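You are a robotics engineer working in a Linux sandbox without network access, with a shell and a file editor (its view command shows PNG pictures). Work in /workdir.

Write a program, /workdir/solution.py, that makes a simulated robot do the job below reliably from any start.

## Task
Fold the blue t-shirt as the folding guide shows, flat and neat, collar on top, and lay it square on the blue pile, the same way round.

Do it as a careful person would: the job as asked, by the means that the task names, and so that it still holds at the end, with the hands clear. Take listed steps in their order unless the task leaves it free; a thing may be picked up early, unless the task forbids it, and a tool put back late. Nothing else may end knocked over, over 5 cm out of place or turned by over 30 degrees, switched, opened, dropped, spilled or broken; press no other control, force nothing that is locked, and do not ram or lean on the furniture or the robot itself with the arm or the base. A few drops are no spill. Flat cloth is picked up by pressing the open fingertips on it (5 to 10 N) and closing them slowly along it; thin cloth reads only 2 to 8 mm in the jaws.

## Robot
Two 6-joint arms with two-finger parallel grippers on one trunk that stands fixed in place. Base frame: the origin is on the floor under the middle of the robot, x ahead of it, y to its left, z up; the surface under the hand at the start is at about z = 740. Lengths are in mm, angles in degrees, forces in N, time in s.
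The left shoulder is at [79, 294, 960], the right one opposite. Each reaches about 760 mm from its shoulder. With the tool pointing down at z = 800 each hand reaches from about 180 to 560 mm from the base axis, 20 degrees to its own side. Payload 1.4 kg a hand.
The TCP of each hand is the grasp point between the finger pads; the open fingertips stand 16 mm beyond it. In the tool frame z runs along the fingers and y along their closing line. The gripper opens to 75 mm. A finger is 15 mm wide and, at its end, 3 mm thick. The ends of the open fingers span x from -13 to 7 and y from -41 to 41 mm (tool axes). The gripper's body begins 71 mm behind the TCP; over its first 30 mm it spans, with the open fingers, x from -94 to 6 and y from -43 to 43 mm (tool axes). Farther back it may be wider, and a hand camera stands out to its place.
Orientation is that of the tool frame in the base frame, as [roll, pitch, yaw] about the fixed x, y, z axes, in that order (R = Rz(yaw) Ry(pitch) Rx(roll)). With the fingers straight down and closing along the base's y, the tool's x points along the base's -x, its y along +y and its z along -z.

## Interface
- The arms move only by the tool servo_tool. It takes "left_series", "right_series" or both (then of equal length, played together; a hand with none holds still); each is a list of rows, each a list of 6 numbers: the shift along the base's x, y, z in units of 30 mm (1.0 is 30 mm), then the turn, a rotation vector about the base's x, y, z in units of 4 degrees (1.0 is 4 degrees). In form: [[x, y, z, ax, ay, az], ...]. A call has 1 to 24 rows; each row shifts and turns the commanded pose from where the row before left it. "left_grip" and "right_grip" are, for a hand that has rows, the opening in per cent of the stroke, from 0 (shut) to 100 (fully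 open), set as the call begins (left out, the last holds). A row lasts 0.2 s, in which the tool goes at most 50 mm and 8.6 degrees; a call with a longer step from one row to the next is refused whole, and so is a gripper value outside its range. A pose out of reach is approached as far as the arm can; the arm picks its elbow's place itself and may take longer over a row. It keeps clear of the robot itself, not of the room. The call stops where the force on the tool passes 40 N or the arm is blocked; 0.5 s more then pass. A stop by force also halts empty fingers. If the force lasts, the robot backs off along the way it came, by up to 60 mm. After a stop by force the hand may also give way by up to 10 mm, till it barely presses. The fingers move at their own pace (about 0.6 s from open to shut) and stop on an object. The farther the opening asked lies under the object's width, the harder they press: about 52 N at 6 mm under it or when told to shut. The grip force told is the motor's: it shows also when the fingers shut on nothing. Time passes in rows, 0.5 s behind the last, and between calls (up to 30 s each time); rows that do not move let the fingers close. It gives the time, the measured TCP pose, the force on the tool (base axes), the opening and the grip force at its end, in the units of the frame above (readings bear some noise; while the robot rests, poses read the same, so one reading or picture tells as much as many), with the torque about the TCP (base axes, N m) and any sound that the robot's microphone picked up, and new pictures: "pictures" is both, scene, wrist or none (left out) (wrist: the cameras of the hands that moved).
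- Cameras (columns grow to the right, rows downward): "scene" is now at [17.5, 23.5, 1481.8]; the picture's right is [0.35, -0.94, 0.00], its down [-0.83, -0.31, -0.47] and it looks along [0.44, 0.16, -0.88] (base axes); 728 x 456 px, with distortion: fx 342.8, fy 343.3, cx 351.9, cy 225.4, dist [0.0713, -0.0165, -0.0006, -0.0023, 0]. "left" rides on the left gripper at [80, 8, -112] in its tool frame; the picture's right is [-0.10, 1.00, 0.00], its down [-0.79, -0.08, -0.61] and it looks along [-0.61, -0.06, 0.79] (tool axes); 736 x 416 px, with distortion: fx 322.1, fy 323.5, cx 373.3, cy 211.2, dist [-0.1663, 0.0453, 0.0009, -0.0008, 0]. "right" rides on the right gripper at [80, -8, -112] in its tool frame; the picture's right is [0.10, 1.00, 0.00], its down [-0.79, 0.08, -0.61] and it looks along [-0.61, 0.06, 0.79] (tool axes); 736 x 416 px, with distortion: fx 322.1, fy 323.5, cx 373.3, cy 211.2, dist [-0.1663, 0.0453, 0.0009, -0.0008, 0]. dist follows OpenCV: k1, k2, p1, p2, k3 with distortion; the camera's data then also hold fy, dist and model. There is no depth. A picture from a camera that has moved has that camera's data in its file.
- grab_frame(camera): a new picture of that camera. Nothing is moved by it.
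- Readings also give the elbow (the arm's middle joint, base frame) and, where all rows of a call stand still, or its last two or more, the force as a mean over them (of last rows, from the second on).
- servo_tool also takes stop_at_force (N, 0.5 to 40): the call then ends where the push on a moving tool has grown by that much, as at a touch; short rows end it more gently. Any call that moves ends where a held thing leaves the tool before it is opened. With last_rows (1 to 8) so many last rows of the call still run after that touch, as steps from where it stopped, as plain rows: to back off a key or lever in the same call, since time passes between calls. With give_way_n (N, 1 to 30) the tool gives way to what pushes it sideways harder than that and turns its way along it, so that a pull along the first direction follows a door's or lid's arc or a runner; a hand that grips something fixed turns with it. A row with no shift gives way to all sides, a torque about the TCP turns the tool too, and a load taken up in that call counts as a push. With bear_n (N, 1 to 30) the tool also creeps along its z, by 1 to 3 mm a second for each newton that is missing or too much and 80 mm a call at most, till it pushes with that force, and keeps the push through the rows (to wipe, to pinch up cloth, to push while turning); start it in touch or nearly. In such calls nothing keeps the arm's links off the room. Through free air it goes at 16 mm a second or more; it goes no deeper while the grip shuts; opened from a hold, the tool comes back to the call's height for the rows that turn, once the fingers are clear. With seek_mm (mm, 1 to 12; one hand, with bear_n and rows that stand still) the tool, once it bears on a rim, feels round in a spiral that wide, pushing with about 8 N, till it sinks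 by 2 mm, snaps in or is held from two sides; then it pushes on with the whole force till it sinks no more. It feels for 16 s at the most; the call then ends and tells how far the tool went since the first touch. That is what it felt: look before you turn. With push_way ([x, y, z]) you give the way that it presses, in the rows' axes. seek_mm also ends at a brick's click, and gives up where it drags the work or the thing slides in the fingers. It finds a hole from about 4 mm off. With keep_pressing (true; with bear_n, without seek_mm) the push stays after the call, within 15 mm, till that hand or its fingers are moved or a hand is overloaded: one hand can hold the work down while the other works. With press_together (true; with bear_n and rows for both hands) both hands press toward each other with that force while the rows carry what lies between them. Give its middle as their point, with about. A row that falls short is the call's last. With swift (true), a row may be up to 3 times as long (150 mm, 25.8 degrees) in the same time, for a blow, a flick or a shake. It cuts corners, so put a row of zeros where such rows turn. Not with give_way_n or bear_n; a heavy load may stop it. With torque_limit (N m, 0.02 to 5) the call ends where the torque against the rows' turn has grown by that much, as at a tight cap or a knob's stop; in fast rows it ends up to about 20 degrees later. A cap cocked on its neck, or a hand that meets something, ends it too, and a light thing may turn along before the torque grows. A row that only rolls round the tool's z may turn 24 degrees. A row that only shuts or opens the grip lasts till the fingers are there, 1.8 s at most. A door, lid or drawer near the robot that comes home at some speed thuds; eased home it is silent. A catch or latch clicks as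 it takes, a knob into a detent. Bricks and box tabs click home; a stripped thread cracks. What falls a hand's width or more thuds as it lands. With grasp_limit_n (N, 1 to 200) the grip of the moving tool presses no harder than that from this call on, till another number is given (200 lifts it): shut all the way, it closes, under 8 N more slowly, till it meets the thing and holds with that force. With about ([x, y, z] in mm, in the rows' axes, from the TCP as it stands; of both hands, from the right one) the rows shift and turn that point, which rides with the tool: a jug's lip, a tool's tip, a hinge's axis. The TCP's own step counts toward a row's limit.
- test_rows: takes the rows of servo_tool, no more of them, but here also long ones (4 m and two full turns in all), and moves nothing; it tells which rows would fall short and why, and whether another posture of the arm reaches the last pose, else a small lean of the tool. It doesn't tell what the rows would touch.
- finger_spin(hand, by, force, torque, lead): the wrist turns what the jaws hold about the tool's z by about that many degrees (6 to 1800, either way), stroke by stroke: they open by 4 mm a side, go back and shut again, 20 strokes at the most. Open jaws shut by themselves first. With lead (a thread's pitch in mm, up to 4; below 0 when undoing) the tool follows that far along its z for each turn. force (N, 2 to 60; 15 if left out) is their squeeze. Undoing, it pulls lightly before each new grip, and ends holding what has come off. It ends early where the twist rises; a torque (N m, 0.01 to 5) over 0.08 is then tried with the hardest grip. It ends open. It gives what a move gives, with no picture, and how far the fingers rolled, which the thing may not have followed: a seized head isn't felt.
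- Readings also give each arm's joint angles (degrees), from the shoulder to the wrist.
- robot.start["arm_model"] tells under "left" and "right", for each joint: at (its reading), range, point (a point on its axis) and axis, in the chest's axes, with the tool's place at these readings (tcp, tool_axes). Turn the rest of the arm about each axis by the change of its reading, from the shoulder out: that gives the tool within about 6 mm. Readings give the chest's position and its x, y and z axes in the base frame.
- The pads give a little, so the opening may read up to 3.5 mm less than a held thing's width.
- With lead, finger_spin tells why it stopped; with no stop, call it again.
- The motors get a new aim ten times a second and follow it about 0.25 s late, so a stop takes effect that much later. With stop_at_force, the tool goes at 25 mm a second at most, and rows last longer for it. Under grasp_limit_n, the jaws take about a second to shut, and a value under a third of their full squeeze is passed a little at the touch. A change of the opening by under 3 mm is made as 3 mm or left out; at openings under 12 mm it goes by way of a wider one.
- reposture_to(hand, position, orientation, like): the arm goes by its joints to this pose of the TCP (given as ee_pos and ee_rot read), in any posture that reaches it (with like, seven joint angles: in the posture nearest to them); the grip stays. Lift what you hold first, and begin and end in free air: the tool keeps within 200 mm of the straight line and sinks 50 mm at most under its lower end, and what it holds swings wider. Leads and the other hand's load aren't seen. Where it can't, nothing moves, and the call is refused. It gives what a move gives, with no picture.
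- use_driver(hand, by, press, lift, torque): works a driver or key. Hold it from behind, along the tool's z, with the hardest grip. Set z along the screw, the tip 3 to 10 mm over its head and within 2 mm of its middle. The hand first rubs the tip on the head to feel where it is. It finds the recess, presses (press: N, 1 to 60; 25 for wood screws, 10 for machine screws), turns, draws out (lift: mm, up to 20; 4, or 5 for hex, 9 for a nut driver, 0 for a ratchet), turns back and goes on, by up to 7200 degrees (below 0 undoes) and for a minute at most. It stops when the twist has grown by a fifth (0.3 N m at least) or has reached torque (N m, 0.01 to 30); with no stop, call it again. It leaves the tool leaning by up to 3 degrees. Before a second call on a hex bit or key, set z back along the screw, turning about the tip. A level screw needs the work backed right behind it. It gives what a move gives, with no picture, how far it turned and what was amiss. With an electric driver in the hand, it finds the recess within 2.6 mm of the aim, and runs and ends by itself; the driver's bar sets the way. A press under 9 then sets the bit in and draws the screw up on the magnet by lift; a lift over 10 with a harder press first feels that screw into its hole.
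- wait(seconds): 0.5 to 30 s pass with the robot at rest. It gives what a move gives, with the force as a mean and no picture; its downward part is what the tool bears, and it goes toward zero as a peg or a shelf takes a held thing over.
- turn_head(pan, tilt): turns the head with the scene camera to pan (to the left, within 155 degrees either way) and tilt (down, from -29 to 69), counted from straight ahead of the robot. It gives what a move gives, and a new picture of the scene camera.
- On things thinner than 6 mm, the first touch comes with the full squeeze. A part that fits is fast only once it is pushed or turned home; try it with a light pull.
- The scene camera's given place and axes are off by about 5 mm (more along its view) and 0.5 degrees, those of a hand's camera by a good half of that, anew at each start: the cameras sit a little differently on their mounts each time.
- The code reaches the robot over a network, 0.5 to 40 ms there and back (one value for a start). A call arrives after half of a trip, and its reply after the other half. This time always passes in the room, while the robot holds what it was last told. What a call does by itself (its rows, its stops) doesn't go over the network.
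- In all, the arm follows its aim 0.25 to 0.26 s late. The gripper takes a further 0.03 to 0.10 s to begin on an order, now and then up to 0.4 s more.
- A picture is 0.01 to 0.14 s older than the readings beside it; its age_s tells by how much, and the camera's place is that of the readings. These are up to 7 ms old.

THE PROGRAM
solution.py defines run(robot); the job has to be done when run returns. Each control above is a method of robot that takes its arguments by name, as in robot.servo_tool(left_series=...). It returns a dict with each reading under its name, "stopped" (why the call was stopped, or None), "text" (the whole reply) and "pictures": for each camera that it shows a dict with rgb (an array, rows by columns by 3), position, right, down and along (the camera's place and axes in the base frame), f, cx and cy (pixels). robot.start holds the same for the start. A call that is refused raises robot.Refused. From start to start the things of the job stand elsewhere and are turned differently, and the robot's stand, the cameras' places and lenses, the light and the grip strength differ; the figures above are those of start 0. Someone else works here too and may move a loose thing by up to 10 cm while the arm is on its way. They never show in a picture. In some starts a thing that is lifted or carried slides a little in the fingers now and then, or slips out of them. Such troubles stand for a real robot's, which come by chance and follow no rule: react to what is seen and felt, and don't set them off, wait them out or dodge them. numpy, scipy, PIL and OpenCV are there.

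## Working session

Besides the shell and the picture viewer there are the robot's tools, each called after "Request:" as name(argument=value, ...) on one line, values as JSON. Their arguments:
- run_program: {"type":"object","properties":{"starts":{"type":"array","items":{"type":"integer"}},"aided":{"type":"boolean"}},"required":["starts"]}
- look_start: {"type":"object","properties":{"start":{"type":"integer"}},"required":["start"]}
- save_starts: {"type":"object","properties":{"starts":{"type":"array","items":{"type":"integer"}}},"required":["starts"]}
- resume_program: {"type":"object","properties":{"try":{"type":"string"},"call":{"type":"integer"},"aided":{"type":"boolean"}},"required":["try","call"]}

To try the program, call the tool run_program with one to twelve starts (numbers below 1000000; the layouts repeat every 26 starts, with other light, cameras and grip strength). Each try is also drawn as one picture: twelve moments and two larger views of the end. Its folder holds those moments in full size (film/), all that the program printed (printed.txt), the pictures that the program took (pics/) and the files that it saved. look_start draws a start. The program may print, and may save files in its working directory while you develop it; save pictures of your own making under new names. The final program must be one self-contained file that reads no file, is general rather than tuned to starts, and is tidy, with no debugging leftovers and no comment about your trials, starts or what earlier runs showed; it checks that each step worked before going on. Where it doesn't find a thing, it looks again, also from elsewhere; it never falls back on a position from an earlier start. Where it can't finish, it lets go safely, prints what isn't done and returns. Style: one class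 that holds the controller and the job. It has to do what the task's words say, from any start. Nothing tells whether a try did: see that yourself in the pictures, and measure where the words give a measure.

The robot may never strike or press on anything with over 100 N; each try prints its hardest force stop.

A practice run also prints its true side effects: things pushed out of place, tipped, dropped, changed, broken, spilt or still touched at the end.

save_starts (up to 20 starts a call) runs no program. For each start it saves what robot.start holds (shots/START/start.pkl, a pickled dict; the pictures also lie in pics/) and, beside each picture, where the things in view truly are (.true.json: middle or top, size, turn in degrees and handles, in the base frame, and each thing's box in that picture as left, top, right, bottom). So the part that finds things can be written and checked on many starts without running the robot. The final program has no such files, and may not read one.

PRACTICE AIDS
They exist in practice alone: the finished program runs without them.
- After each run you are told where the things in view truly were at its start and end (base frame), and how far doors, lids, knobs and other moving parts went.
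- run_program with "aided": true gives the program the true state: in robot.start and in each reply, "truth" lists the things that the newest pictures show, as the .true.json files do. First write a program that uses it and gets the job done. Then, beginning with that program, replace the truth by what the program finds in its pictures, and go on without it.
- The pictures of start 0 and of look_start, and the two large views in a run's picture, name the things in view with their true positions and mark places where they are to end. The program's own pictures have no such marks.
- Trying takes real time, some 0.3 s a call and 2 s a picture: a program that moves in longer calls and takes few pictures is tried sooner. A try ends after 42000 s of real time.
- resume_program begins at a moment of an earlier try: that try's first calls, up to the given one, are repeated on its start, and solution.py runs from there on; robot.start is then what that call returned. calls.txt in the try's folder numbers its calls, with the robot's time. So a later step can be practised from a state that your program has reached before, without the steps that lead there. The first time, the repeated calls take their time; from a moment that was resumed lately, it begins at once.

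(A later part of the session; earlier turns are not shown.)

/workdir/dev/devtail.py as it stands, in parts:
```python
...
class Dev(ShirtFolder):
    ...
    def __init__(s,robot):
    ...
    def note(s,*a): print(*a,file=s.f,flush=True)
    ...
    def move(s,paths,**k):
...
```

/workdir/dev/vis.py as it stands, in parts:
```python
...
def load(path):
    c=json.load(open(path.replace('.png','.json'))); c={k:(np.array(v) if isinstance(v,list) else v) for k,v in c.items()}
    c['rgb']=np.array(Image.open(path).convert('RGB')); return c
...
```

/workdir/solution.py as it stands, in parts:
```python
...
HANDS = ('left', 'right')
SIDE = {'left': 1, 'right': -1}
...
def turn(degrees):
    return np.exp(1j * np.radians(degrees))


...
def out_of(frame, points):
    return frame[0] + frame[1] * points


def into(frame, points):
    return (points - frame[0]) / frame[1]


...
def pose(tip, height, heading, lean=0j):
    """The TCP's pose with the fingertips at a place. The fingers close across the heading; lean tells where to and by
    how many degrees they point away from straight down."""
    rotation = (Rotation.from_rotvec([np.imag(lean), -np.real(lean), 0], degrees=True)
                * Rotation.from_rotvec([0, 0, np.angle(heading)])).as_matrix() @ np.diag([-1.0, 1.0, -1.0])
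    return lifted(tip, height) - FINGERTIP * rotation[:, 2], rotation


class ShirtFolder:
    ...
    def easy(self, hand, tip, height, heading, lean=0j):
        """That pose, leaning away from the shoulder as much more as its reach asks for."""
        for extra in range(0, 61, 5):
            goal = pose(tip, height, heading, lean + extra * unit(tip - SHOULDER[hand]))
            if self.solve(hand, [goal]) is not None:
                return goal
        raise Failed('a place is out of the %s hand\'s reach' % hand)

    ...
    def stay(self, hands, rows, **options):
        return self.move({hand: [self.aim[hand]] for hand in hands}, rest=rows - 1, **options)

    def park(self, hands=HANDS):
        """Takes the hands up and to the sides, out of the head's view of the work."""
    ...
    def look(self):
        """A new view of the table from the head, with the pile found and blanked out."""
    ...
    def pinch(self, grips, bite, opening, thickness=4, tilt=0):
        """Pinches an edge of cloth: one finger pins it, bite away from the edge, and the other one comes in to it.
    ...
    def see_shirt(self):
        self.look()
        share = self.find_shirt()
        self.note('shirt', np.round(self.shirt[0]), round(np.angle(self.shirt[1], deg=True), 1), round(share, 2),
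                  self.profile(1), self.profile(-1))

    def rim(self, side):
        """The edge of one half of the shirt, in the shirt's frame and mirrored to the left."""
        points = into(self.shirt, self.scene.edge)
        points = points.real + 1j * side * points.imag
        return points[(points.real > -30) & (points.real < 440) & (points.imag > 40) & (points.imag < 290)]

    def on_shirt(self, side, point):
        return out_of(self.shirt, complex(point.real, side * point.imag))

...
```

```bash
cd /workdir; cat dev/acts.py dev/devtail.py dev/e5.py dev/e6.py dev/mk.sh dev/tops.py dev/crop.py
```

```text
    # ---- handling cloth ----

    def pinch(self, grips, bite, opening, thickness=4, tilt=0):
        """Pinches an edge of cloth: one finger pins it, bite away from the edge, and the other one comes in to it.
        grips gives each hand's (edge as the head sees it, outward normal, heading, pitch). Gives where the hands
        hold the cloth, or None if it is not there as seen."""
        def over(hand, offset, height, closed=0):
            edge, normal, heading, pitch = grips[hand]
            return pose(edge + offset - normal * (bite - (1 - closed) * opening / 2), height, heading,
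                        pitch * heading - tilt * normal)

        paths = {}
        for hand, (edge, _, heading, pitch) in grips.items():
            above = self.easy(hand, edge + self.offset, 110, heading, pitch * heading)
            paths[hand] = self.swing(hand, self.aim[hand], above) + [over(hand, self.offset, thickness + 24)]
        if not self.move(paths, opening=opening, pictures='wrist'):
            return None
        found = {hand: self.locate(hand, grip[0], thickness) for hand, grip in grips.items()}
        self.note('locate', found)
        if min(match for _, match in found.values()) < 0.75:
            return None
        self.offset = np.mean([offset for offset, _ in found.values()])
        for hand in grips:
            position, rotation = over(hand, found[hand][0], thickness + 10)
            paths[hand] = [(position - (self.measured(hand)[0] - self.aim[hand][0]) * [0.5, 0.5, 1], rotation)]
        press = dict(bear_n=self.force, push_way=[0, 0, -1], pictures=self.pics)
        if not (self.move(paths, speed=100) and self.stay(grips, 6, **press)):
            return None
        paths = {hand: [(self.aim[hand][0] - np.r_[xy(grip[1]) * opening / 2, 0], self.aim[hand][1])]
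                 for hand, grip in grips.items()}
        if not self.move(paths, opening=0, rest=1, **press):
            return None
        for hand in grips:
            position, rotation = self.aim[hand]
            self.aim[hand] = np.r_[position[:2], self.measured(hand)[0][2] - 5], rotation
        return {hand: edge + found[hand][0] - normal * bite for hand, (edge, normal, _, _) in grips.items()}

    def let_go(self, hands):
        self.stay(hands, 1, opening=30)
        self.park(hands)

    def turn_in(self, hand, edge, normal, goal, goal_normal, bite, opening, arch, back=0):
        """Takes the cloth at an edge and lays that edge over to a goal, like a page. Tells whether it got there."""
        place = edge - normal * (bite - opening / 2)
        heading, last = [1j * n * np.sign((1j * n).real) for n in (normal, goal_normal)]
        for pitch in (-float(np.interp(place.real, [190, 290], [32, 0])), 0) if place.real < 290 else (0, 10, 20, 30, 38):
            if self.solve(hand, [pose(place + self.offset, h, heading, pitch * heading) for h in (30, 0)]) is not None:
                break
        else:
            raise Failed('the shirt lies out of the %s hand\'s reach' % hand)
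        places = self.pinch({hand: (edge, normal, heading, pitch)}, bite, opening)
        if places is None or not self.holds(hand):
            self.let_go([hand])
            return False
        start, end = places[hand], goal - goal_normal * bite + self.offset
        for extra in range(0, 66, 5):
            lean = min(pitch, 0) * last - back * goal_normal + extra * unit(end - SHOULDER[hand])
            path = []
            for share in np.arange(1, 11) / 10:
                way = 0.35 * (1 - np.cos(np.pi * share)) + 0.3 * share
                height = arch * abs(end - start) / 2 * np.sin(np.pi * share) + 24 * share
                path.append(pose(start + (end - start) * way, height, heading * (last / heading) ** share,
                                 pitch * heading * (1 - share) + lean * share))
            away = pose(end + 15 * goal_normal, 24, last, lean)
            if self.solve(hand, path + [away]) is not None:
                break
        self.note('turn_in', np.round([start, end]), pitch, np.round(lean))
        done = self.move({hand: path}, speed=200, pictures=self.pics)
        self.stay([hand], 1, opening=22)
        if done:
            self.move({hand: [away, self.easy(hand, end + 5 * goal_normal, 80, last, lean)]}, speed=150, pictures=self.pics)
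        self.park([hand])
        return done

    def see_shirt(self):
        self.look()
        share = self.find_shirt()
        self.note('shirt', np.round(self.shirt[0]), round(np.angle(self.shirt[1], deg=True), 1), round(share, 2),
                  self.profile(1), self.profile(-1))

    def rim(self, side):
        """The edge of one half of the shirt, in the shirt's frame and mirrored to the left."""
        points = into(self.shirt, self.scene.edge)
        points = points.real + 1j * side * points.imag
        return points[(points.real > -30) & (points.real < 440) & (points.imag > 40) & (points.imag < 290)]

    def on_shirt(self, side, point):
        return out_of(self.shirt, complex(point.real, side * point.imag))

    def fold_corner(self, side, crease=99):
        hand, outward = HANDS[side < 0], 1j * side
        for bite, opening in ((22, 36), (24, 38), (28, 42), (35, 30), (40, 34)):
            self.turn_in(hand, self.on_shirt(side, 16 + 165j), outward * self.shirt[1],
                         self.on_shirt(side, 16 + 1j * (2 * crease - 165)), -outward * self.shirt[1], bite, opening, 0.8, 10)
            self.halves[side] = None
            self.see_shirt()
            rim = self.rim(side)
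            if rim.imag[rim.real < 40].max(initial=0) < 145:
                return
        raise Failed('the hem\'s corner cannot be folded in')

    def fold_sleeve(self, side, crease=104):
        hand, cuff = HANDS[side < 0], unit(BODY[2] - BODY[3])
        for bite, opening in ((16, 28), (18, 30), (24, 38), (35, 30)):
            rim = self.rim(side)
            rim = rim[(rim.real > 170) & (rim.real < 400)]
            tip = rim[np.argmax(rim.imag + 0.15 * rim.real)]
            gap = abs(rim - tip)
            hem = rim[(gap > 18) & (gap < 80) & (rim.real < tip.real - 0.5 * gap)]
            run = cuff * np.sqrt(unit(np.sum(((hem - hem.mean()) / cuff) ** 2)))
            edge = hem.mean() + run * (((tip - hem.mean()) / run).real + 35)
            goal = np.conj(338 + 256j + 35 * cuff) + 2j * crease
            origin = self.on_shirt(side, 0j)
            self.turn_in(hand, self.on_shirt(side, edge), self.on_shirt(side, -1j * run) - origin,
                         self.on_shirt(side, goal), self.on_shirt(side, np.conj(-1j * cuff)) - origin, bite, opening, 0.9)
            self.see_shirt()
            rim = self.rim(side)
            if np.sum((rim.real > 170) & (rim.imag > 170)) < 15:
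                rim = rim[(rim.real > 20) & (rim.real < 400)]
                slope, width = np.polyfit(rim.real, rim.imag, 1)
                self.halves[side] = [1j * width, 420 + 1j * (width + 420 * slope)]
                return
        raise Failed('a sleeve cannot be folded in')

    def begin(self):
        self.park()
        self.robot.turn_head(pan=-8, tilt=62)
        self.see_shirt()

import os, time
class Dev(ShirtFolder):
    pics='wrist'; force=8
    def __init__(s,robot):
        super().__init__(robot); s.T0=time.time(); s.f=open('log.txt','w'); s.n=0
        s.start=int(os.getcwd().split('start')[-1].split('_')[0]) if 'start' in os.getcwd() else -1; s.v=s.start//26
        class P:
            def __getattr__(_,name):
                def call(**a):
                    r=getattr(robot,name)(**a); s.n+=1
                    if name=='test_rows': s.note('test',r['text'][:600])
                    if name=='grab_frame':
                        s.truth=r.get('truth',[]); t=[x for x in s.truth if x['name']=='blue t-shirt']; s.t=t[0] if t else None
                        s.note(s.n,'look',{k:v for k,v in (s.t or {}).items() if k in('centre','top_z','own_corners','neck','lies_open')})
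                    return r
                return call
        s.robot=P()
    def note(s,*a): print(*a,file=s.f,flush=True)
    def profile(s,side):
        r=s.rim(side); return [int(r.imag[abs(r.real-u)<3].max(initial=0)) for u in (10,50,100,150,200,250,300,350,400)]
    def move(s,paths,**k):
        import sys; tag=sys._getframe(1).f_code.co_name
        if tag=='stay': tag=sys._getframe(2).f_code.co_name+'.stay'
        ok=super().move(paths,**k); r=s.state
        for h in paths:
            p,R=s.measured(h)
            s.note(s.n,tag,h[0],'t',r['time_s'],p,'off',(p-paths[h][-1][0]).round(1),'F',r[h+'_ft_force'],'w',r[h+'_gripper_width'],(r['stopped'] or '')[:90],'real %.0f'%(time.time()-s.T0),r.get('sound') or '')
        for l in r['text'].split('\n'):
            if 'short' in l: s.note('   !',l)
        return ok
def run(robot):
    b=Dev(robot); b.begin()
    b.robot.test_rows(left_series=[[0,-5,0,0,0,0],[-3,-5,-6,0,0,0],[20,0,0,0,0,0]])
    for side in (1,-1): b.fold_corner(side); b.fold_sleeve(side)
    b.note(b.halves)
VAR={'I':(22,36),'J':(16,28),'K':(35,30),'L':(27,22)}
def run(robot):
    b=Dev(robot); b.begin(); names=list(VAR); pitch=(-10,-10,-30,-30)[b.v%4]
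    for i in range(4):
        n=names[(b.v+i)%4]; bite,op=VAR[n]
        G={h:(b.on_shirt(SIDE[h],16+165j),1j*SIDE[h]*b.shirt[1],b.shirt[1],pitch) for h in HANDS}
        P=b.pinch(G,bite,op); w=[b.state[h+'_gripper_width'] for h in HANDS]
        if P:
            b.move({h:[pose(P[h],25,b.shirt[1],pitch*b.shirt[1])] for h in HANDS},pictures='wrist'); w+=[b.state[h+'_gripper_width'] for h in HANDS]
        print('RES',n,pitch,w); b.note('RES',n,w)
        b.stay(HANDS,1,opening=40); b.move({h:[pose(b.on_shirt(SIDE[h],30+190j),70,b.shirt[1],pitch*b.shirt[1])] for h in HANDS})
    b.park(); b.see_shirt()
cd /workdir/dev; cat core.py acts.py devtail.py "$@" > ../solution.py
"""tops.py out run_glob [cols]: top views of all scene pictures (but the first) of the runs"""
import sys,glob,os; sys.path.insert(0,'/workdir/dev')
from vis import *
out=sys.argv[1]; rows=[]
x0,x1,y0,y1=[int(a) for a in os.environ.get('BOX','150,720,-320,300').split(',')]; sc=float(os.environ.get('S',1.6)); skip=int(os.environ.get('SKIP',1)); z=float(os.environ.get('Z',745))
for d in sorted(glob.glob(sys.argv[2]),key=lambda d:int(d.split('start')[-1].split('_')[0])):
    ims=[]
    for f in sorted(glob.glob(d+'/pics/*_scene.png'))[skip:]:
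        t=top(load(f),z,x0,x1,y0,y1,sc); t=(t*(200/np.percentile(t.max(-1),90))).clip(0,255).astype(np.uint8); t=grid(t,x1,y1,sc)
        cv2.putText(t,d.split('start')[-1]+':'+os.path.basename(f)[:3],(40,t.shape[0]-6),0,0.5,(255,80,80),2); ims.append(t)
    if ims: rows.append(ims)
if len(sys.argv)>3:
    n=int(sys.argv[3]); al=sum(rows,[]); rows=[al[i:i+n] for i in range(0,len(al),n)]
n=max(map(len,rows))
Image.fromarray(np.vstack([np.hstack(r+[r[0]*0]*(n-len(r))) for r in rows])).save(out)
import sys
from PIL import Image,ImageDraw
import numpy as np
out=sys.argv[1]; cols=int(sys.argv[2]); box=[int(a) for a in sys.argv[3].split(',')]; fs=sys.argv[4:]
w,h=box[2]-box[0],box[3]-box[1]; k0=box[4] if len(box)>4 else 1; w*=k0; h*=k0
M=Image.new('RGB',(w*cols,h*((len(fs)+cols-1)//cols)))
for k,f in enumerate(fs):
    a=np.array(Image.open(f).convert('RGB').crop(box[:4]).resize((w,h),Image.LANCZOS)).astype(float)
    i=Image.fromarray((255*(a/255*1.25)**0.75).clip(0,255).astype(np.uint8))
    ImageDraw.Draw(i).text((3,3),f.split('start')[-1].replace('/pics/',' '),fill=(255,255,0)); M.paste(i,((k%cols)*w,(k//cols)*h))
M.save(out)
```

```bash
cd /workdir; ls runs/010_start11/pics | head -50; cat runs/010_start11/log.txt | cut -c1-220 | head -70; cat runs/010_*/printed.txt
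```

```text
000_left.json
000_left.png
000_right.json
000_right.png
000_scene.json
000_scene.png
002_scene.json
002_scene.png
003_scene.json
003_scene.png
004_left.json
004_left.png
004_right.json
004_right.png
006_left.json
006_left.png
006_right.json
006_right.png
008_left.json
008_left.png
008_right.json
008_right.png
009_left.json
009_left.png
009_right.json
009_right.png
012_left.json
012_left.png
012_right.json
012_right.png
015_left.json
015_left.png
015_right.json
015_right.png
016_left.json
016_left.png
016_right.json
016_right.png
017_left.json
017_left.png
017_right.json
017_right.png
021_left.json
021_left.png
021_right.json
021_right.png
023_left.json
023_left.png
023_right.json
023_right.png
1 park l t 4.0 [258.4 468.9 950.6] off [-1.6 -1.1  0.6] F [0.0, -0.3, 1.0] w 75.0  real 5 
1 park r t 4.0 [ 198.7 -599.9  950.2] off [-1.3  0.1  0.2] F [-2.2, 2.8, -1.4] w 75.0  real 5 
3 look {'centre': [480.0, 39.0, 742.0], 'top_z': 748.0, 'own_corners': [[244.0, -123.0, 742.0], [252.0, 210.0, 742.0], [600.0, 289.0, 743.0], [589.0, -216.0, 743.0]], 'lies_open': 1.0, 'neck': [682.0, 34.0, 742.0]}
shirt (248+43j) -0.6 1.0 [164, 164, 165, 164, 164, 205, 236, 242, 156] [164, 163, 163, 164, 163, 205, 237, 246, 158]
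4 pinch l t 8.9 [269.3 203.4 784.1] off [ 1.3 -0.6  0.3] F [0.4, 0.2, 1.1] w 36.0  real 15 
4 pinch r t 8.9 [ 264.3 -119.   784.8] off [-0.6 -1.   1. ] F [0.6, -0.9, 1.6] w 36.0  real 15 
locate {'left': (np.complex128(2+4j), np.float64(0.9502439630098575)), 'right': (np.complex128(-6+11j), np.float64(0.9340710071035919))}
5 pinch l t 9.7 [269.7 207.3 770.1] off [ 0.3 -1.   0.7] F [0.3, -0.3, 0.7] w 36.0  real 16 
5 pinch r t 9.7 [ 258.7 -108.   768.8] off [-0.4 -1.5  0.1] F [-0.3, -1.2, 1.2] w 36.0  real 16 
6 pinch.stay l t 11.4 [268.9 206.8 756.1] off [ -0.5  -1.5 -13.3] F [3.6, 1.1, 15.8] w 35.9  real 45 
6 pinch.stay r t 11.4 [ 257.5 -107.6  757.6] off [ -1.6  -1.1 -11.1] F [1.4, -1.6, 12.7] w 35.9  real 45 
7 pinch l t 12.4 [264.6 190.5 757.8] off [ -4.6   0.2 -11.6] F [-0.2, 0.8, 7.0] w 1.9  real 67 
7 pinch r t 12.4 [253.9 -90.6 757.2] off [ -5.4  -2.1 -11.5] F [0.2, -1.8, 7.5] w 0.0  real 67 
8 run l t 13.2 [268.8 187.9 781. ] off [-1.  -2.1  0.2] F [0.7, 0.2, -1.8] w 1.9  real 84 
8 run r t 13.2 [256.4 -88.5 780.4] off [-2.6  0.5 -0.4] F [0.2, -0.3, -1.5] w 0.0  real 84 
RES I [1.9, 0.0, 1.9, 0.0]
9 run.stay l t 14.1 [269.9 187.4 781.4] off [ 0.1 -2.6  0.6] F [1.3, -0.1, -1.0] w 39.9  real 99 
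9 run.stay r t 14.1 [256.2 -88.8 781.1] off [-2.8  0.2  0.3] F [1.6, 1.7, -1.0] w 40.0  real 99 
10 run l t 15.1 [282.2 230.4 826.4] off [-0.1 -2.5  0.6] F [-0.2, -0.8, -1.9] w 39.9  real 100 
10 run r t 15.1 [ 277.6 -145.7  825.1] off [-1.   1.4 -0.7] F [1.6, 1.9, -1.8] w 40.0  real 100 
11 pinch l t 16.8 [266. 213. 787.] off [-0.  -0.5  3.2] F [-0.4, 1.1, 1.2] w 27.9  real 104 
11 pinch r t 16.8 [ 262.5 -114.2  785.7] off [-0.3 -1.7  1.9] F [0.3, -0.7, 1.4] w 28.0  real 104 
locate {'left': (np.complex128(-4.5j), np.float64(0.919883866350611)), 'right': (np.complex128(-10+12.5j), np.float64(0.9028143838897258))}
12 pinch l t 17.8 [266.4 201.9 768.7] off [-1.7  0.1  2.2] F [-2.4, 1.8, 0.6] w 27.9  real 114 
12 pinch r t 17.8 [ 254.4 -108.9  769.7] off [-0.6 -2.3  1.9] F [0.4, 0.0, 0.7] w 28.0  real 114 
13 pinch.stay l t 19.5 [267.1 201.1 756.4] off [ -1.   -0.7 -10.1] F [2.4, 1.0, 14.0] w 27.7  real 154 
13 pinch.stay r t 19.5 [ 253.  -108.2  757.2] off [ -2.   -1.6 -10.6] F [2.5, -1.7, 12.6] w 27.9  real 154 
14 pinch l t 20.5 [263.2 188.1 757.7] off [-4.7  0.3 -8.8] F [-0.9, 1.7, 5.7] w 1.9  real 177 
14 pinch r t 20.5 [249.7 -95.9 756.9] off [ -5.4  -3.3 -10.9] F [-0.6, -1.5, 7.1] w 0.0  real 177 
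15 run l t 21.2 [266.9 186.  781.8] off [-1.  -1.5  1. ] F [0.7, 0.8, -2.3] w 1.8  real 196 
15 run r t 21.2 [252.6 -94.4 780.8] off [-2.4 -0.9  0. ] F [0.8, 0.9, -1.5] w 0.0  real 196 
RES J [1.9, 0.0, 1.8, 0.0]
16 run.stay l t 22.2 [268.2 185.8 782.6] off [ 0.3 -1.7  1.8] F [-0.7, 0.1, -0.3] w 39.8  real 213 
16 run.stay r t 22.2 [253.5 -94.1 780.8] off [-1.5 -0.6  0. ] F [-0.3, -0.5, 0.0] w 40.0  real 213 
17 run l t 23.1 [281.9 230.7 826.7] off [-0.4 -2.2  0.9] F [1.3, 0.1, -2.1] w 39.8  real 215 
17 run r t 23.1 [ 277.3 -147.4  826.2] off [-1.3 -0.3  0.4] F [0.1, 1.4, -1.2] w 40.0  real 215 
18 pinch l t 24.9 [262.8 191.6 786.5] off [-0.1 -0.4  2.7] F [-1.0, 0.3, 1.2] w 29.8  real 219 
18 pinch r t 24.9 [258.8 -99.8 785.7] off [-1.2 -1.8  1.9] F [-1.2, -0.7, 1.3] w 30.0  real 219 
locate {'left': (np.complex128(-5-4j), np.float64(0.9469235555309312)), 'right': (np.complex128(-14+10j), np.float64(0.9487249904391176))}
19 pinch l t 25.6 [261.9 184.2 769.1] off [-1.  -0.   2.1] F [-2.0, 1.1, 0.9] w 29.8  real 222 
19 pinch r t 25.6 [251.2 -92.4 770.1] off [-0.4 -1.3  2.3] F [-0.4, -0.7, 0.2] w 30.0  real 222 
20 pinch.stay l t 27.4 [262.3 184.2 757.3] off [-0.6 -0.  -9.7] F [2.4, -0.5, 14.3] w 29.8  real 253 
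20 pinch.stay r t 27.4 [248.6 -92.2 757.8] off [ -3.   -1.1 -10. ] F [2.4, -0.3, 10.4] w 29.9  real 253 
21 pinch l t 28.9 [258.4 170.5 758.1] off [-4.4  1.3 -8.9] F [-1.9, 1.0, 4.4] w 3.1  real 288 
21 pinch r t 28.9 [245.1 -79.5 757.6] off [ -6.7  -3.4 -10.2] F [2.5, -0.4, 7.6] w 3.0  real 288 
22 run l t 29.6 [261.8 168.3 780.8] off [-0.9 -0.7  0. ] F [1.7, -0.7, -2.1] w 3.1  real 307 
22 run r t 29.6 [248.1 -77.8 780.2] off [-3.1 -0.8 -0.6] F [0.1, -0.7, -1.1] w 3.0  real 307 
RES K [3.1, 3.0, 3.1, 3.0]
23 run.stay l t 30.6 [261.3 168.7 781.3] off [-1.4 -0.3  0.5] F [2.0, -0.1, -1.2] w 40.1  real 325 
23 run.stay r t 30.6 [248.3 -77.6 780.1] off [-2.9 -0.6 -0.7] F [0.2, -0.3, -1.6] w 40.0  real 325 
24 run l t 31.5 [282.  230.1 826.7] off [-0.3 -2.8  0.9] F [0.3, -0.4, -0.6] w 40.1  real 327 
24 run r t 31.5 [ 275.9 -146.   825. ] off [-2.7  1.1 -0.8] F [1.3, 0.4, 0.1] w 40.0  real 327 
25 pinch l t 33.3 [257.6 195.1 786.6] off [-0.8  0.1  2.8] F [0.7, 0.6, 1.4] w 22.1  real 330 
25 pinch r t 33.3 [ 254.7 -104.5  784.7] off [-0.8 -1.5  0.9] F [-0.8, -1.1, 1.0] w 22.0  real 330 
locate {'left': (np.complex128(-10.5-8j), np.float64(0.9172902439248801)), 'right': (np.complex128(-19.5+11j), np.float64(0.937761514362366))}
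26 pinch l t 34.2 [256.3 184.  768.9] off [-1.5  0.   2. ] F [-1.3, 1.1, 1.2] w 22.1  real 335 
26 pinch r t 34.2 [244.8 -95.9 770.2] off [-1.1 -1.7  1.4] F [0.4, -1.0, 2.0] w 22.0  real 335 
27 pinch.stay l t 36.0 [257.1 183.7 757.2] off [-0.7 -0.3 -9.7] F [1.2, -0.2, 15.2] w 22.0  real 362 
27 pinch.stay r t 36.0 [243.6 -96.1 757.3] off [ -2.3  -1.9 -11.5] F [1.0, -0.9, 12.5] w 21.9  real 362 
28 pinch l t 37.4 [252.2 174.3 758.1] off [-5.5  1.3 -8.8] F [-1.9, 1.2, 4.4] w 2.0  real 397 
28 pinch r t 37.4 [239.9 -87.  757.4] off [ -6.1  -3.8 -11.4] F [-0.4, -1.1, 5.8] w 1.5  real 397 
29 run l t 38.7 [256.3 172.1 782.4] off [-1.  -0.9  1.6] F [-0.4, 0.6, -1.6] w 1.9  real 419 
29 run r t 38.7 [243.4 -85.2 780.2] off [-2.2 -1.2 -0.6] F [0.7, -0.7, -1.6] w 0.0  real 419 
RES L [2.0, 1.5, 1.9, 0.0]
30 run.stay l t 39.7 [256.3 172.  782.4] off [-1.  -1.   1.6] F [0.3, 0.0, -1.7] w 39.9  real 429 
30 run.stay r t 39.7 [243.5 -84.9 781.1] off [-2.1 -0.9  0.3] F [1.7, 0.8, -0.7] w 40.0  real 429 
31 run l t 40.6 [281.3 229.5 827.6] off [-1.  -3.4  1.8] F [-0.2, -1.4, -1.7] w 39.9  real 430 
31 run r t 40.6 [ 277.6 -148.2  826.4] off [-1.  -1.1  0.6] F [-0.1, 0.4, -2.0] w 40.0  real 430 
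32 park l t 44.0 [260.  468.7 950.7] off [ 0.  -1.3  0.7] F [0.1, -0.1, -1.5] w 39.9  real 434 
32 park r t 44.0 [ 198.7 -601.8  950.3] off [-1.3 -1.8  0.3] F [0.3, 1.3, 0.3] w 40.0  real 434 
RES I -10 [1.9, 0.0, 1.9, 0.0]
RES J -10 [1.9, 0.0, 1.8, 0.0]
RES K -10 [3.1, 3.0, 3.1, 3.0]
RES L -10 [2.0, 1.5, 1.9, 0.0]
RES I -10 [2.0, 0.0, 2.0, 0.0]
RES J -10 [1.7, 0.0, 1.7, 0.0]
RES K -10 [3.5, 3.2, 3.5, 3.2]
RES L -10 [2.0, 2.0, 2.0, 0.0]
RES J -10 [1.7, 0.0, 1.7, 0.0]
RES K -10 [3.2, 0.0, 3.2, 0.0]
RES L -10 [2.3, 3.8, 2.3, 3.8]
RES I -10 [2.0, 2.0, 2.0, 2.0]
RES J -10 [1.9, 0.0, 1.9, 0.0]
RES K -10 [3.7, 2.8, 3.7, 2.8]
RES L -10 [1.2, 0.0, 0.9, 0.0]
RES I -10 [2.5, 0.0, 2.5, 0.0]
RES K -30 [2.2, 0.4, 1.8, 0.4]
RES L -30 [1.8, 0.0, 1.8, 0.0]
RES I -30 [2.2, 2.5, 2.2, 2.5]
RES J -30 [2.2, 0.0, 2.2, 0.0]
RES L -30 [0.0, 0.0, 0.0, 0.0]
RES I -30 [2.1, 0.0, 2.1, 0.0]
RES J -30 [2.3, 0.0, 2.3, 0.0]
RES K -30 [3.6, 2.3, 3.4, 2.3]
```

```bash
cd /workdir; P=runs/010_start11/pics; python3 dev/crop.py /tmp/a.png 4 220,120,560,416,1 $P/004_left.png $P/006_left.png $P/008_left.png $P/009_left.png $P/004_right.png $P/006_right.png $P/008_right.png $P/009_right.png; ls $P | tr '\n' ' '; cat runs/010_start11/calls.txt | head -12 | cut -c1-300
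```

```text
000_left.json 000_left.png 000_right.json 000_right.png 000_scene.json 000_scene.png 002_scene.json 002_scene.png 003_scene.json 003_scene.png 004_left.json 004_left.png 004_right.json 004_right.png 006_left.json 006_left.png 006_right.json 006_right.png 008_left.json 008_left.png 008_right.json 008_right.png 009_left.json 009_left.png 009_right.json 009_right.png 012_left.json 012_left.png 012_right.json 012_right.png 015_left.json 015_left.png 015_right.json 015_right.png 016_left.json 016_left.png 016_right.json 016_right.png 017_left.json 017_left.png 017_right.json 017_right.png 021_left.json 021_left.png 021_right.json 021_right.png 023_left.json 023_left.png 023_right.json 023_right.png 025_left.json 025_left.png 025_right.json 025_right.png 026_left.json 026_left.png 026_right.json 026_right.png 029_left.json 029_left.png 029_right.json 029_right.png 032_left.json 032_left.png 032_right.json 032_right.png 033_left.json 033_left.png 033_right.json 033_right.png 034_left.json 034_left.png 034_right.json 034_right.png 040_scene.json 040_scene.png 1 4.0 s servo_tool
2 5.0 s turn_head
3 5.1 s grab_frame
4 8.9 s servo_tool
5 9.7 s servo_tool
6 11.4 s servo_tool
7 12.4 s servo_tool
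8 13.2 s servo_tool
9 14.1 s servo_tool
10 15.1 s servo_tool
11 16.8 s servo_tool
12 17.8 s servo_tool
```

View /tmp/a.png

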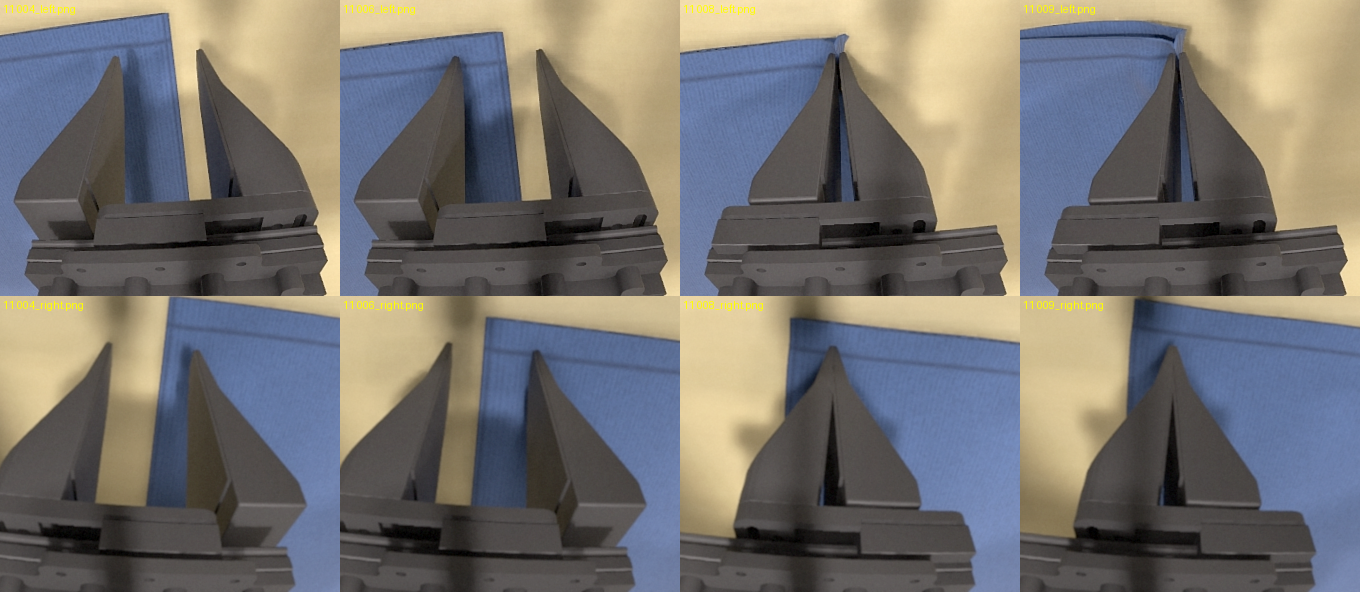

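```bash
cd /workdir; cat dev/hem.py | head -80; tail -12 runs/009_start24/log.txt | cut -c1-300; python3 - <<'E'
import pickle
s=pickle.load(open('/workdir/shots/24/start.pkl','rb'))
print(s['arm_model']); print(s['chest position'])
s2=pickle.load(open('/workdir/shots/11/start.pkl','rb'))
print(s2['arm_model']['left']); print(s2['chest position'])
E
SKIP=2 S=1.5 BOX=150,720,-560,330 python3 dev/tops.py /tmp/a.png 'runs/009_start24' 3
```

```text
def hem(b,kind,lean=12,bite=16,opening=30,lift=260,zend=32,sweep=15,back=0,top=8,uend=430):
    F=b.F; E=F.into(b.v.edge); E=E[(E[:,0]>15)&(E[:,0]<60)&(abs(E[:,1])<130)]
    w={k:(np.median(E[k*E[:,1]>0,1]) if (k*E[:,1]>0).sum()>5 else k*92) for k in (1,-1)}; b.log('   hem sides',w); G={}; R1={}; D={}; UV={}
    for side,h in ((1,'left'),(-1,'right')):
        if kind=='edge':
            UV[h]=(bite-opening/2,w[side]-side*34); G[h]=(F(*UV[h]),tool(F.a-side*90,28,side*lean)); R1[h]=tool(F.a-side*90,28,-side*back); D[h]=(uend-bite,UV[h][1])
        if kind=='crease':
            UV[h]=(16,w[side]-side*(bite-opening/2)); G[h]=(F(*UV[h]),tool(F.a,0,-side*lean)); R1[h]=tool(F.a,15,-side*lean); D[h]=(uend-16,UV[h][1])
        if kind=='corner':
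            k=bite+8-opening/2; UV[h]=(k*.707,w[side]-side*k*.707); G[h]=(F(*UV[h]),tool(F.a-side*45,15,side*lean)); R1[h]=tool(F.a-side*45,15,-side*0); D[h]=(uend-16,UV[h][1])
        if kind=='one' and side<0:
            UV[h]=(bite-opening/2,0); G[h]=(F(*UV[h]),tool(F.a-side*90,18,side*lean)); R1[h]=tool(F.a-side*90,30,-8); D[h]=(uend-bite,0)
    hs=list(G); B=b.pinch(G,opening,top=top,z=746)
    b.log('   widths',[b.r[h+'_gripper_width'] for h in hs])
    P={h:G[h][0]+B[h] for h in hs}
    b.move({h:[tip(P[h]+F.U*8,60,G[h][1]),tip(P[h]+F.U*8,lift,G[h][1])] for h in hs},'lift',speed=150,pictures='wrist')
    t=b.look(); neck=np.array(t['neck'][:2]); F2=Frame(neck-434*F.U,F.a); b.log('   neck',neck,'slid',F.into(neck)-[434,0])
    way={}
    for h in hs:
        e=F2(*D[h]); c=F2(uend/2,D[h][1]); a=P[h]+F.U*8; r=np.linalg.norm(e-c); way[h]=[]
        a0=np.arctan2(lift,(a-c)@F.U); r0=np.hypot(lift,(a-c)@F.U)
        for i in range(1,9):
            th=a0*(1-i/8); rr=r0+(r*.97-r0)*min(1,i/3) if i<8 else r
            way[h].append(tip(c+(a-c)@F.V*F.V*(1-i/8)+F.U*rr*np.cos(th),rr*np.sin(th)*.9+zend*i/8,slerp(G[h][1],R1[h],i/8)))
        b.log('   ok',h,b.ok(h,way[h]))
    b.move(way,'arc',speed=150,pictures='wrist'); b.look()
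    b.still(hs,1,'open',grip=22)
    if kind=='crease': out={h:F.V*(15 if h=='left' else -15) for h in hs}
    else: out={h:F.U*sweep for h in hs}
    b.move({h:[tip(F2(*D[h])+out[h],zend,R1[h]),tip(F2(*D[h])+out[h]*.5,zend+60,R1[h])] for h in hs},'sweep',speed=150,pictures='wrist')
    b.park(hs); b.look()
locate {'right': (np.complex128(-1+2j), np.float64(0.9377604076424788))}
33 pinch r t 53.5 [ 491.5 -232.2  769.5] off [0.4 0.2 0.8] F [-3.4, 0.2, 1.1] w 28.0  real 488 
34 pinch.stay r t 55.2 [ 491.3 -230.5  754. ] off [  0.2   1.9 -14.7] F [-2.6, -1.3, 10.6] w 28.0  real 508 
35 pinch.stay r t 56.1 [ 494.9 -228.1  754.4] off [  3.8   4.3 -14.3] F [-1.3, 0.0, 9.2] w 2.2  real 532 
turn_in [492.-232.j 539.  -7.j] 0 (17+10j)
36 turn_in r t 58.9 [534.9  -9.3 777.1] off [ 0.4  0.4 -1.9] F [-6.1, -3.4, 0.3] w 2.0  real 592 
37 turn_in.stay r t 59.8 [534.3  -9.9 774. ] off [-0.2 -0.2 -5. ] F [4.0, 2.4, -0.8] w 22.0  real 611 
38 turn_in r t 60.9 [532.3  -4.4 830.3] off [ 0.4  1.  -4.7] F [0.1, -0.2, -2.5] w 22.0  real 630 
39 park r t 65.4 [ 203.1 -599.2  947.1] off [ 3.1  0.8 -2.9] F [2.1, -3.3, 0.4] w 22.0  real 639 
40 look {'centre': [448.0, -26.0, 747.0], 'top_z': 775.0, 'own_corners': [[237.0, -44.0, 749.0], [225.0, 10.0, 755.0], [545.0, -84.0, 749.0], [555.0, 11.0, 757.0]], 'lies_open': 0.55, 'neck': [654.0, -27.0, 742.0]}
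shirt (223-15j) -1.7 0.95 [91, 92, 92, 92, 92, 90, 87, 84, 86] [91, 95, 99, 102, 101, 99, 96, 95, 86]
{1: [94.13190056915028j, (420+86.37156530086256j)], -1: [100.55795164412866j, (420+94.62347038257442j)]}
{'left': {'at': [30.26, 14.54, 0.0, 94.37, 71.42, 90.22, 29.86], 'range': [[-148.0, 173.0], [-88.0, 118.0], [0.0, 0.0], [2.0, 175.0], [-88.0, 88.0], [2.0, 178.0], [-118.0, 118.0]], 'point': [[60.0, 300.0, -40.9], [77.3, 289.9, 0.0], [77.3, 289.9, 0.0], [134.5, 256.5, 255.5], [351.5, 129.9, 232.9], [385.3, 110.2, 158.7], [351.0, 130.3, 123.6]], 'axis': [[0.0, 0.0, -1.0], [0.504, 0.8637, 0.0], [0.0, 0.0, 0.0], [0.504, 0.8637, 0.0], [0.504, 0.8637, 0.0], [0.8637, -0.504, -0.0057], [0.003, -0.0062, 1.0]], 'slides': [False, False, False, False, False, False, False], 'tcp': [306.6, 131.5, -7.2], 'tool_axes': [[-1.0, 0.0071, 0.003], [0.0071, 1.0, 0.0062], [-0.003, 0.0062, -1.0]]}, 'right': {'at': [16.27, 13.65, 0.0, 95.47, 70.62, 89.68, 15.95], 'range': [[-148.0, 173.0], [-88.0, 118.0], [0.0, 0.0], [2.0, 175.0], [-88.0, 88.0], [2.0, 178.0], [-118.0, 118.0]], 'point': [[60.0, -300.0, -40.9], [79.2, -294.4, 0.0], [79.2, -294.4, 0.0], [139.0, -276.9, 256.5], [380.1, -206.5, 233.0], [418.3, -195.4, 159.2], [380.5, -206.2, 123.7]], 'axis': [[0.0, 0.0, 1.0], [-0.2802, 0.9599, 0.0], [0.0, 0.0, 0.0], [-0.2802, 0.9599, 0.0], [-0.2802, 0.9599, 0.0], [-0.9599, -0.2802, -0.0046], [0.0029, 0.0066, -1.0]], 'slides': [False, False, False, False, False, False, False], 'tcp': [336.9, -205.6, -7.4], 'tool_axes': [[-1.0, -0.0056, -0.0029], [-0.0057, 1.0, 0.0066], [0.0029, 0.0066, -1.0]]}}
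[-0.0, -0.1, 960.0]
{'at': [26.35, 8.19, 0.0, 86.93, 84.74, 90.3, 26.07], 'range': [[-148.0, 173.0], [-88.0, 118.0], [0.0, 0.0], [2.0, 175.0], [-88.0, 88.0], [2.0, 178.0], [-118.0, 118.0]], 'point': [[60.0, 300.0, -40.9], [77.9, 291.1, 0.0], [77.9, 291.1, 0.0], [111.6, 274.4, 261.3], [335.1, 163.7, 299.2], [370.6, 146.1, 225.3], [335.4, 163.8, 189.9]], 'axis': [[0.0, 0.0, -1.0], [0.4439, 0.8961, 0.0], [0.0, 0.0, 0.0], [0.4439, 0.8961, 0.0], [0.4439, 0.8961, 0.0], [0.8961, -0.4439, 0.0025], [-0.0046, -0.0036, 1.0]], 'slides': [False, False, False, False, False, False, False], 'tcp': [292.0, 164.5, 58.7], 'tool_axes': [[-1.0, 0.0049, -0.0046], [0.0049, 1.0, 0.0036], [0.0046, 0.0036, -1.0]]}
[0.1, -0.1, 960.0]
```

View /tmp/a.png

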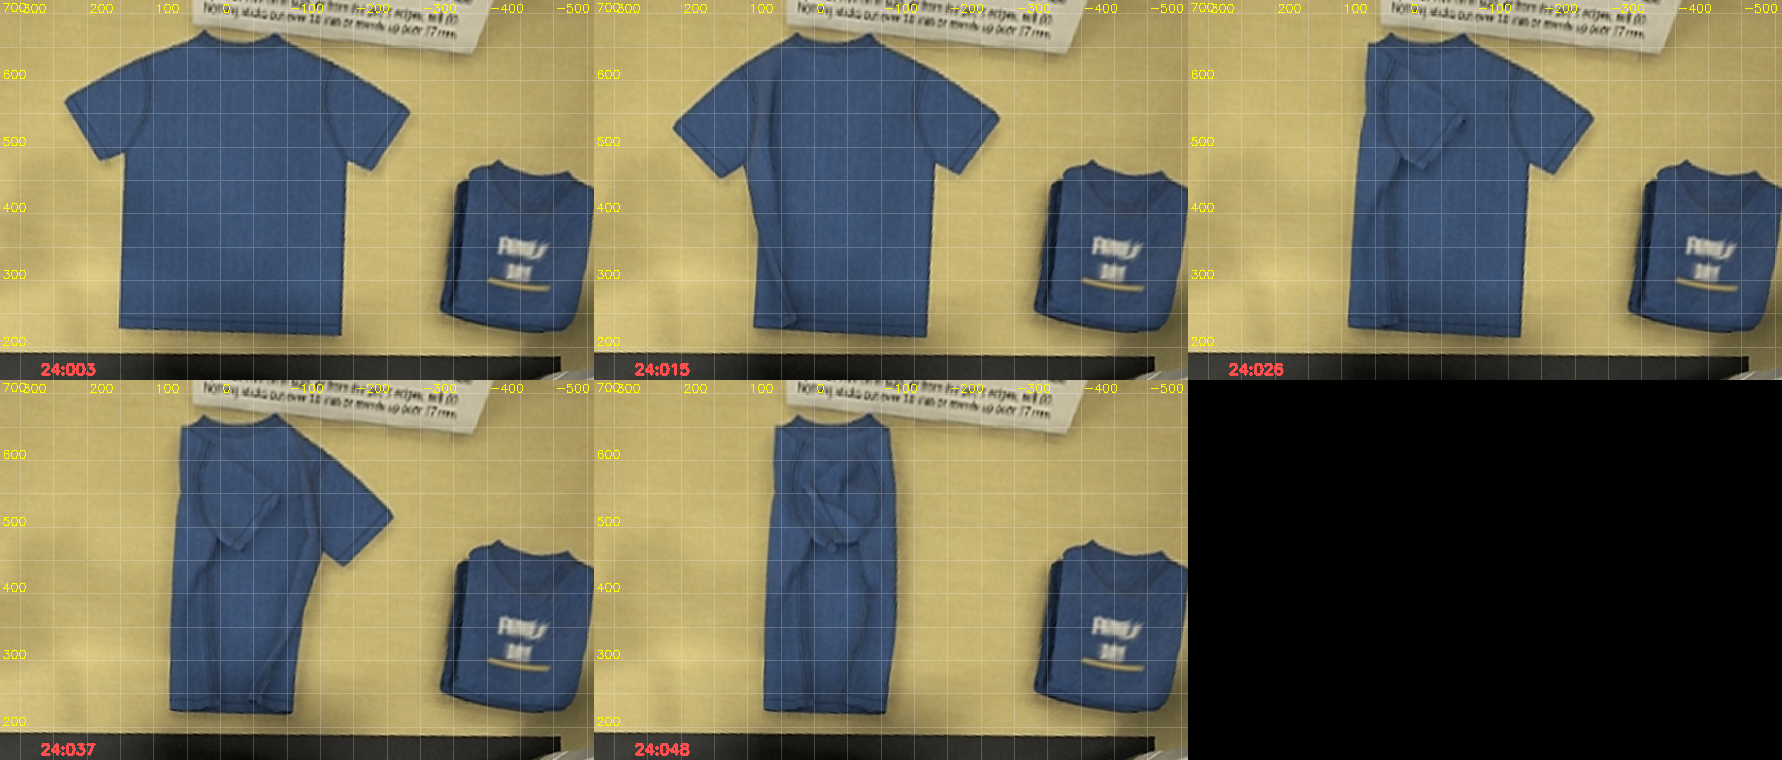

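```bash
cd /workdir; python3 - <<'E'
import pickle
s=pickle.load(open('/workdir/shots/24/start.pkl','rb'))
t=open('dev/devtail.py').read()
t=t.replace("import os, time\n","import os, time\nARM=%r\n"%(s['arm_model'],))
t=t.replace("        super().__init__(robot);","        robot.start.setdefault('arm_model',ARM); robot.start.setdefault('chest position',[0,0,960])\n        super().__init__(robot);")
t=t.replace("s.v=s.start//26\n","s.v=s.start//26; s.k=int(os.path.basename(os.getcwd())[:3]) if os.path.basename(os.getcwd())[:3].isdigit() else 0\n")
open('dev/devtail.py','w').write(t)
E
cat > dev/e7.py <<'E'
def hem(b,kind,bite=20,opening=34,H=250,zend=40,uend=428):
    F=b.shirt; U=F[1]; G={}; yaw={}
    for h in HANDS:
        s=SIDE[h]; rim=b.rim(s); w=np.median(rim.imag[(rim.real>15)&(rim.real<45)])
        if kind=='crease':
            G[h]=(b.on_shirt(s,22+1j*w),1j*s*U,U,-10); yaw[h]=(0,22,w-bite)
        if kind=='one' and s<0:
            G[h]=(b.on_shirt(s,0j),-U,1j*U,10); yaw[h]=(0,bite,0)
    P=b.pinch(G,bite,opening,thickness=10)
    hs=list(G); b.note('widths',[b.state[h+'_gripper_width'] for h in hs])
    b.move({h:[pose(P[h]+U*8,z,G[h][2],G[h][3]*G[h][2]) for z in (60,H)] for h in hs},speed=150,pictures='wrist')
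    b.look(); neck=complex(*b.t['neck'][:2]); F2=(neck-434*U,U); b.note('neck',neck)
    way={}
    for h in hs:
        s=SIDE[h]; dy,du,v=yaw[h]
        e=out_of(F2,uend-du+1j*s*v); c=out_of(F2,uend/2+1j*s*v); a=into((c,U),P[h]+U*8); r=abs(e-c)
        a0=np.arctan2(H,a.real); r0=np.hypot(H,a.real); way[h]=[]
        for i in range(1,9):
            th=a0*(1-i/8); rr=r0+(r*.97-r0)*min(1,i/3) if i<8 else r
            way[h].append(b.easy(h,c+U*(rr*np.cos(th)+1j*a.imag*(1-i/8)),rr*np.sin(th)*.9+zend*i/8,G[h][2]*turn(dy*i/8),G[h][3]*G[h][2]))
    b.move(way,speed=150,pictures='wrist'); b.look()
    b.stay(hs,1,opening=24,pictures='wrist')
    b.move({h:[(b.aim[h][0]+[12,0,0],b.aim[h][1]),(b.aim[h][0]+[0,0,60],b.aim[h][1])] for h in hs},speed=150,pictures='wrist')
    b.park(hs); b.look()
def run(robot):
    b=Dev(robot); b.shirt=(223-15j,turn(-1.7)); b.halves={1:[94j,420+86j],-1:[100j,420+95j]}; b.see_shirt()
    hem(b,'crease')
E
sh dev/mk.sh e7.py; python3 -c "import ast;ast.parse(open('solution.py').read())"; sed -n 38,41p runs/009_start24/calls.txt
```

```text
38 60.9 s servo_tool
39 65.4 s servo_tool
40 65.4 s grab_frame
```

Request:
resume_program(try="009_start24", call=39, aided=true)

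```text
start 24: the program ran to its end; ended at 85 s after 13 calls; force stops 0; side effects: none; picture: runs/011_start24/film.png
truly, at the start (base frame, mm): blue t-shirt middle [454.0, -22.0, 742.0], its own corners (two of the hem, then the upper outer ends) [[218.0, -183.0, 742.0], [227.0, 150.0, 742.0], [573.0, 227.0, 742.0], [563.0, -277.0, 743.0]], the middle of its top edge [657.0, -27.0, 742.0], 100% lying open; folded blue t-shirt middle [338.0, -425.0, 792.0], turned -98.0 degrees; folded blue t-shirt middle [340.0, -433.0, 771.0], turned -97.0 degrees; folded blue t-shirt middle [346.0, -430.0, 750.0], turned -100.0 degrees; folding guide middle [756.0, -175.0, 873.0], turned -95.0 degrees
truly, at the end (base frame, mm): blue t-shirt middle [407.0, -37.0, 753.0], its own corners (two of the hem, then the upper outer ends) [[456.0, -61.0, 773.0], [524.0, -18.0, 762.0], [407.0, -90.0, 746.0], [419.0, 13.0, 750.0]], the middle of its top edge [502.0, -39.0, 742.0], 25% lying open; folded blue t-shirt middle [338.0, -425.0, 792.0], turned -98.0 degrees; folded blue t-shirt middle [340.0, -433.0, 771.0], turned -97.0 degrees; folded blue t-shirt middle [346.0, -430.0, 750.0], turned -100.0 degrees
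```

```bash
cd /workdir; cut -c1-250 runs/011_start24/log.txt; ls runs/011_start24/pics runs/011_start24/film | tr '\n' ' '
```

```text
1 look {'centre': [448.0, -26.0, 747.0], 'top_z': 775.0, 'own_corners': [[237.0, -44.0, 749.0], [225.0, 10.0, 755.0], [545.0, -84.0, 749.0], [555.0, 11.0, 757.0]], 'lies_open': 0.55, 'neck': [654.0, -27.0, 742.0]}
shirt (223-16j) -1.6 0.86 [92, 93, 93, 93, 92, 91, 88, 85, 86] [91, 94, 99, 102, 100, 99, 96, 93, 86]
2 pinch l t 69.2 [249.6  71.5 791.4] off [-0.7 -1.1  1.6] F [0.2, 1.1, 0.9] w 34.0  real 9 
2 pinch r t 69.2 [ 244.9 -107.5  792.1] off [-0.4 -1.4  2.3] F [0.1, 0.2, 2.3] w 34.0  real 9 
locate {'left': (np.complex128(-7+7j), np.float64(0.9414065989812831)), 'right': (np.complex128(-3+5j), np.float64(0.9449399611117189))}
3 pinch l t 70.0 [242.4  79.3 775.7] off [-1.3 -0.9  1.6] F [0.0, 1.1, 1.3] w 34.0  real 15 
3 pinch r t 70.0 [ 242.7 -102.4  775.3] off [ 0.1 -1.9  1.9] F [0.2, -0.6, 1.1] w 34.0  real 15 
4 pinch.stay l t 71.7 [241.   78.4 760.6] off [ -2.7  -1.8 -13.5] F [1.8, 3.2, 14.8] w 34.0  real 56 
4 pinch.stay r t 71.7 [ 240.6 -101.4  757.7] off [ -2.   -0.9 -15.7] F [1.1, -2.0, 11.4] w 34.0  real 56 
5 pinch l t 72.8 [238.2  63.4 762. ] off [ -5.    0.2 -12.1] F [4.3, 0.7, 10.0] w 2.0  real 88 
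5 pinch r t 72.8 [237.6 -87.1 758.4] off [ -5.4  -3.6 -15. ] F [-0.1, -4.0, 7.5] w 1.8  real 88 
widths [2.0, 1.8]
6 hem l t 75.3 [250.4  60.9 993.6] off [ -0.4  -1.5 -12.2] F [-1.1, 1.4, -1.5] w 2.0  real 138 
6 hem r t 75.3 [ 251.2  -85.4 1000.8] off [ 0.4 -1.  -5. ] F [-0.9, -1.5, -1.3] w 1.8  real 138 
   ! left hand out of reach, approached as far as the arm can: row 10 (row 10: joint 4 at its end (1 is at the shoulder); short by 10.0 mm and 0.0 degrees)
   ! right hand out of reach, approached as far as the arm can: row 10 (row 10: joint 4 at its end (1 is at the shoulder); short by 4.0 mm and 0.0 degrees)
7 look {'centre': [344.0, -31.0, 816.0], 'top_z': 988.0, 'own_corners': [[225.0, -47.0, 959.0], [228.0, 0.0, 974.0], [408.0, -90.0, 747.0], [418.0, 13.0, 752.0]], 'lies_open': 0.33, 'neck': [503.0, -38.0, 742.0]}
neck (503-38j)
8 hem l t 79.5 [475.8  36.5 800.2] off [-1.7 -0.3  4.3] F [1.2, -1.1, -0.2] w 2.0  real 218 
8 hem r t 79.5 [ 470.4 -109.4  798.1] off [-4.1  0.7  2.2] F [-5.9, -2.5, 0.5] w 1.8  real 218 
9 look {'centre': [406.0, -37.0, 754.0], 'top_z': 788.0, 'own_corners': [[455.0, -64.0, 774.0], [483.0, -25.0, 772.0], [407.0, -90.0, 746.0], [419.0, 13.0, 750.0]], 'lies_open': 0.25, 'neck': [503.0, -38.0, 742.0]}
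10 hem.stay l t 80.6 [476.   36.9 798.6] off [-1.5  0.1  2.7] F [0.9, 0.1, 0.7] w 24.0  real 237 
10 hem.stay r t 80.6 [ 471.1 -110.4  795.7] off [-3.4 -0.3 -0.2] F [3.4, 1.7, -0.2] w 23.8  real 237 
11 hem l t 81.5 [482.   36.6 798.4] off [  4.5  -0.2 -57.5] F [-1.9, 0.0, 1.0] w 24.0  real 257 
11 hem r t 81.5 [ 485.2 -108.7  797.8] off [ 10.7   1.4 -58.1] F [-5.4, -1.5, 0.0] w 23.8  real 257 
   ! left hand out of reach, approached as far as the arm can: row 1 (row 1: the arm can't take that pose from this posture; short by 7.0 mm and 0.0 degrees)
12 park l t 85.5 [259.9 470.8 949.4] off [-0.1  0.8 -0.6] F [2.1, 1.2, 0.8] w 24.0  real 274 
12 park r t 85.5 [ 200.1 -600.5  949.5] off [ 0.1 -0.5 -0.5] F [1.2, -2.7, 0.9] w 23.8  real 274 
13 look {'centre': [407.0, -37.0, 753.0], 'top_z': 789.0, 'own_corners': [[456.0, -61.0, 773.0], [524.0, -18.0, 762.0], [407.0, -90.0, 746.0], [419.0, 13.0, 750.0]], 'lies_open': 0.25, 'neck': [502.0, -39.0, 742.0]}
runs/011_start24/film: 00_0s.png 01_13s.png 02_18s.png 03_30s.png 04_37s.png 05_49s.png 06_55s.png 07_65s.png 08_72s.png 09_80s.png 10_85s.png 11_85s.png  runs/011_start24/pics: 051_scene.json 051_scene.png 052_left.json 052_left.png 052_right.json 052_right.png 054_left.json 054_left.png 054_right.json 054_right.png 056_left.json 056_left.png 056_right.json 056_right.png 057_left.json 057_left.png 057_right.json 057_right.png 058_scene.json 058_scene.png 059_left.json 059_left.png 059_right.json 059_right.png 060_scene.json 060_scene.png 061_left.json 061_left.png 061_right.json 061_right.png 062_left.json 062_left.png 062_right.json 062_right.png 065_scene.json 065_scene.png 
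```

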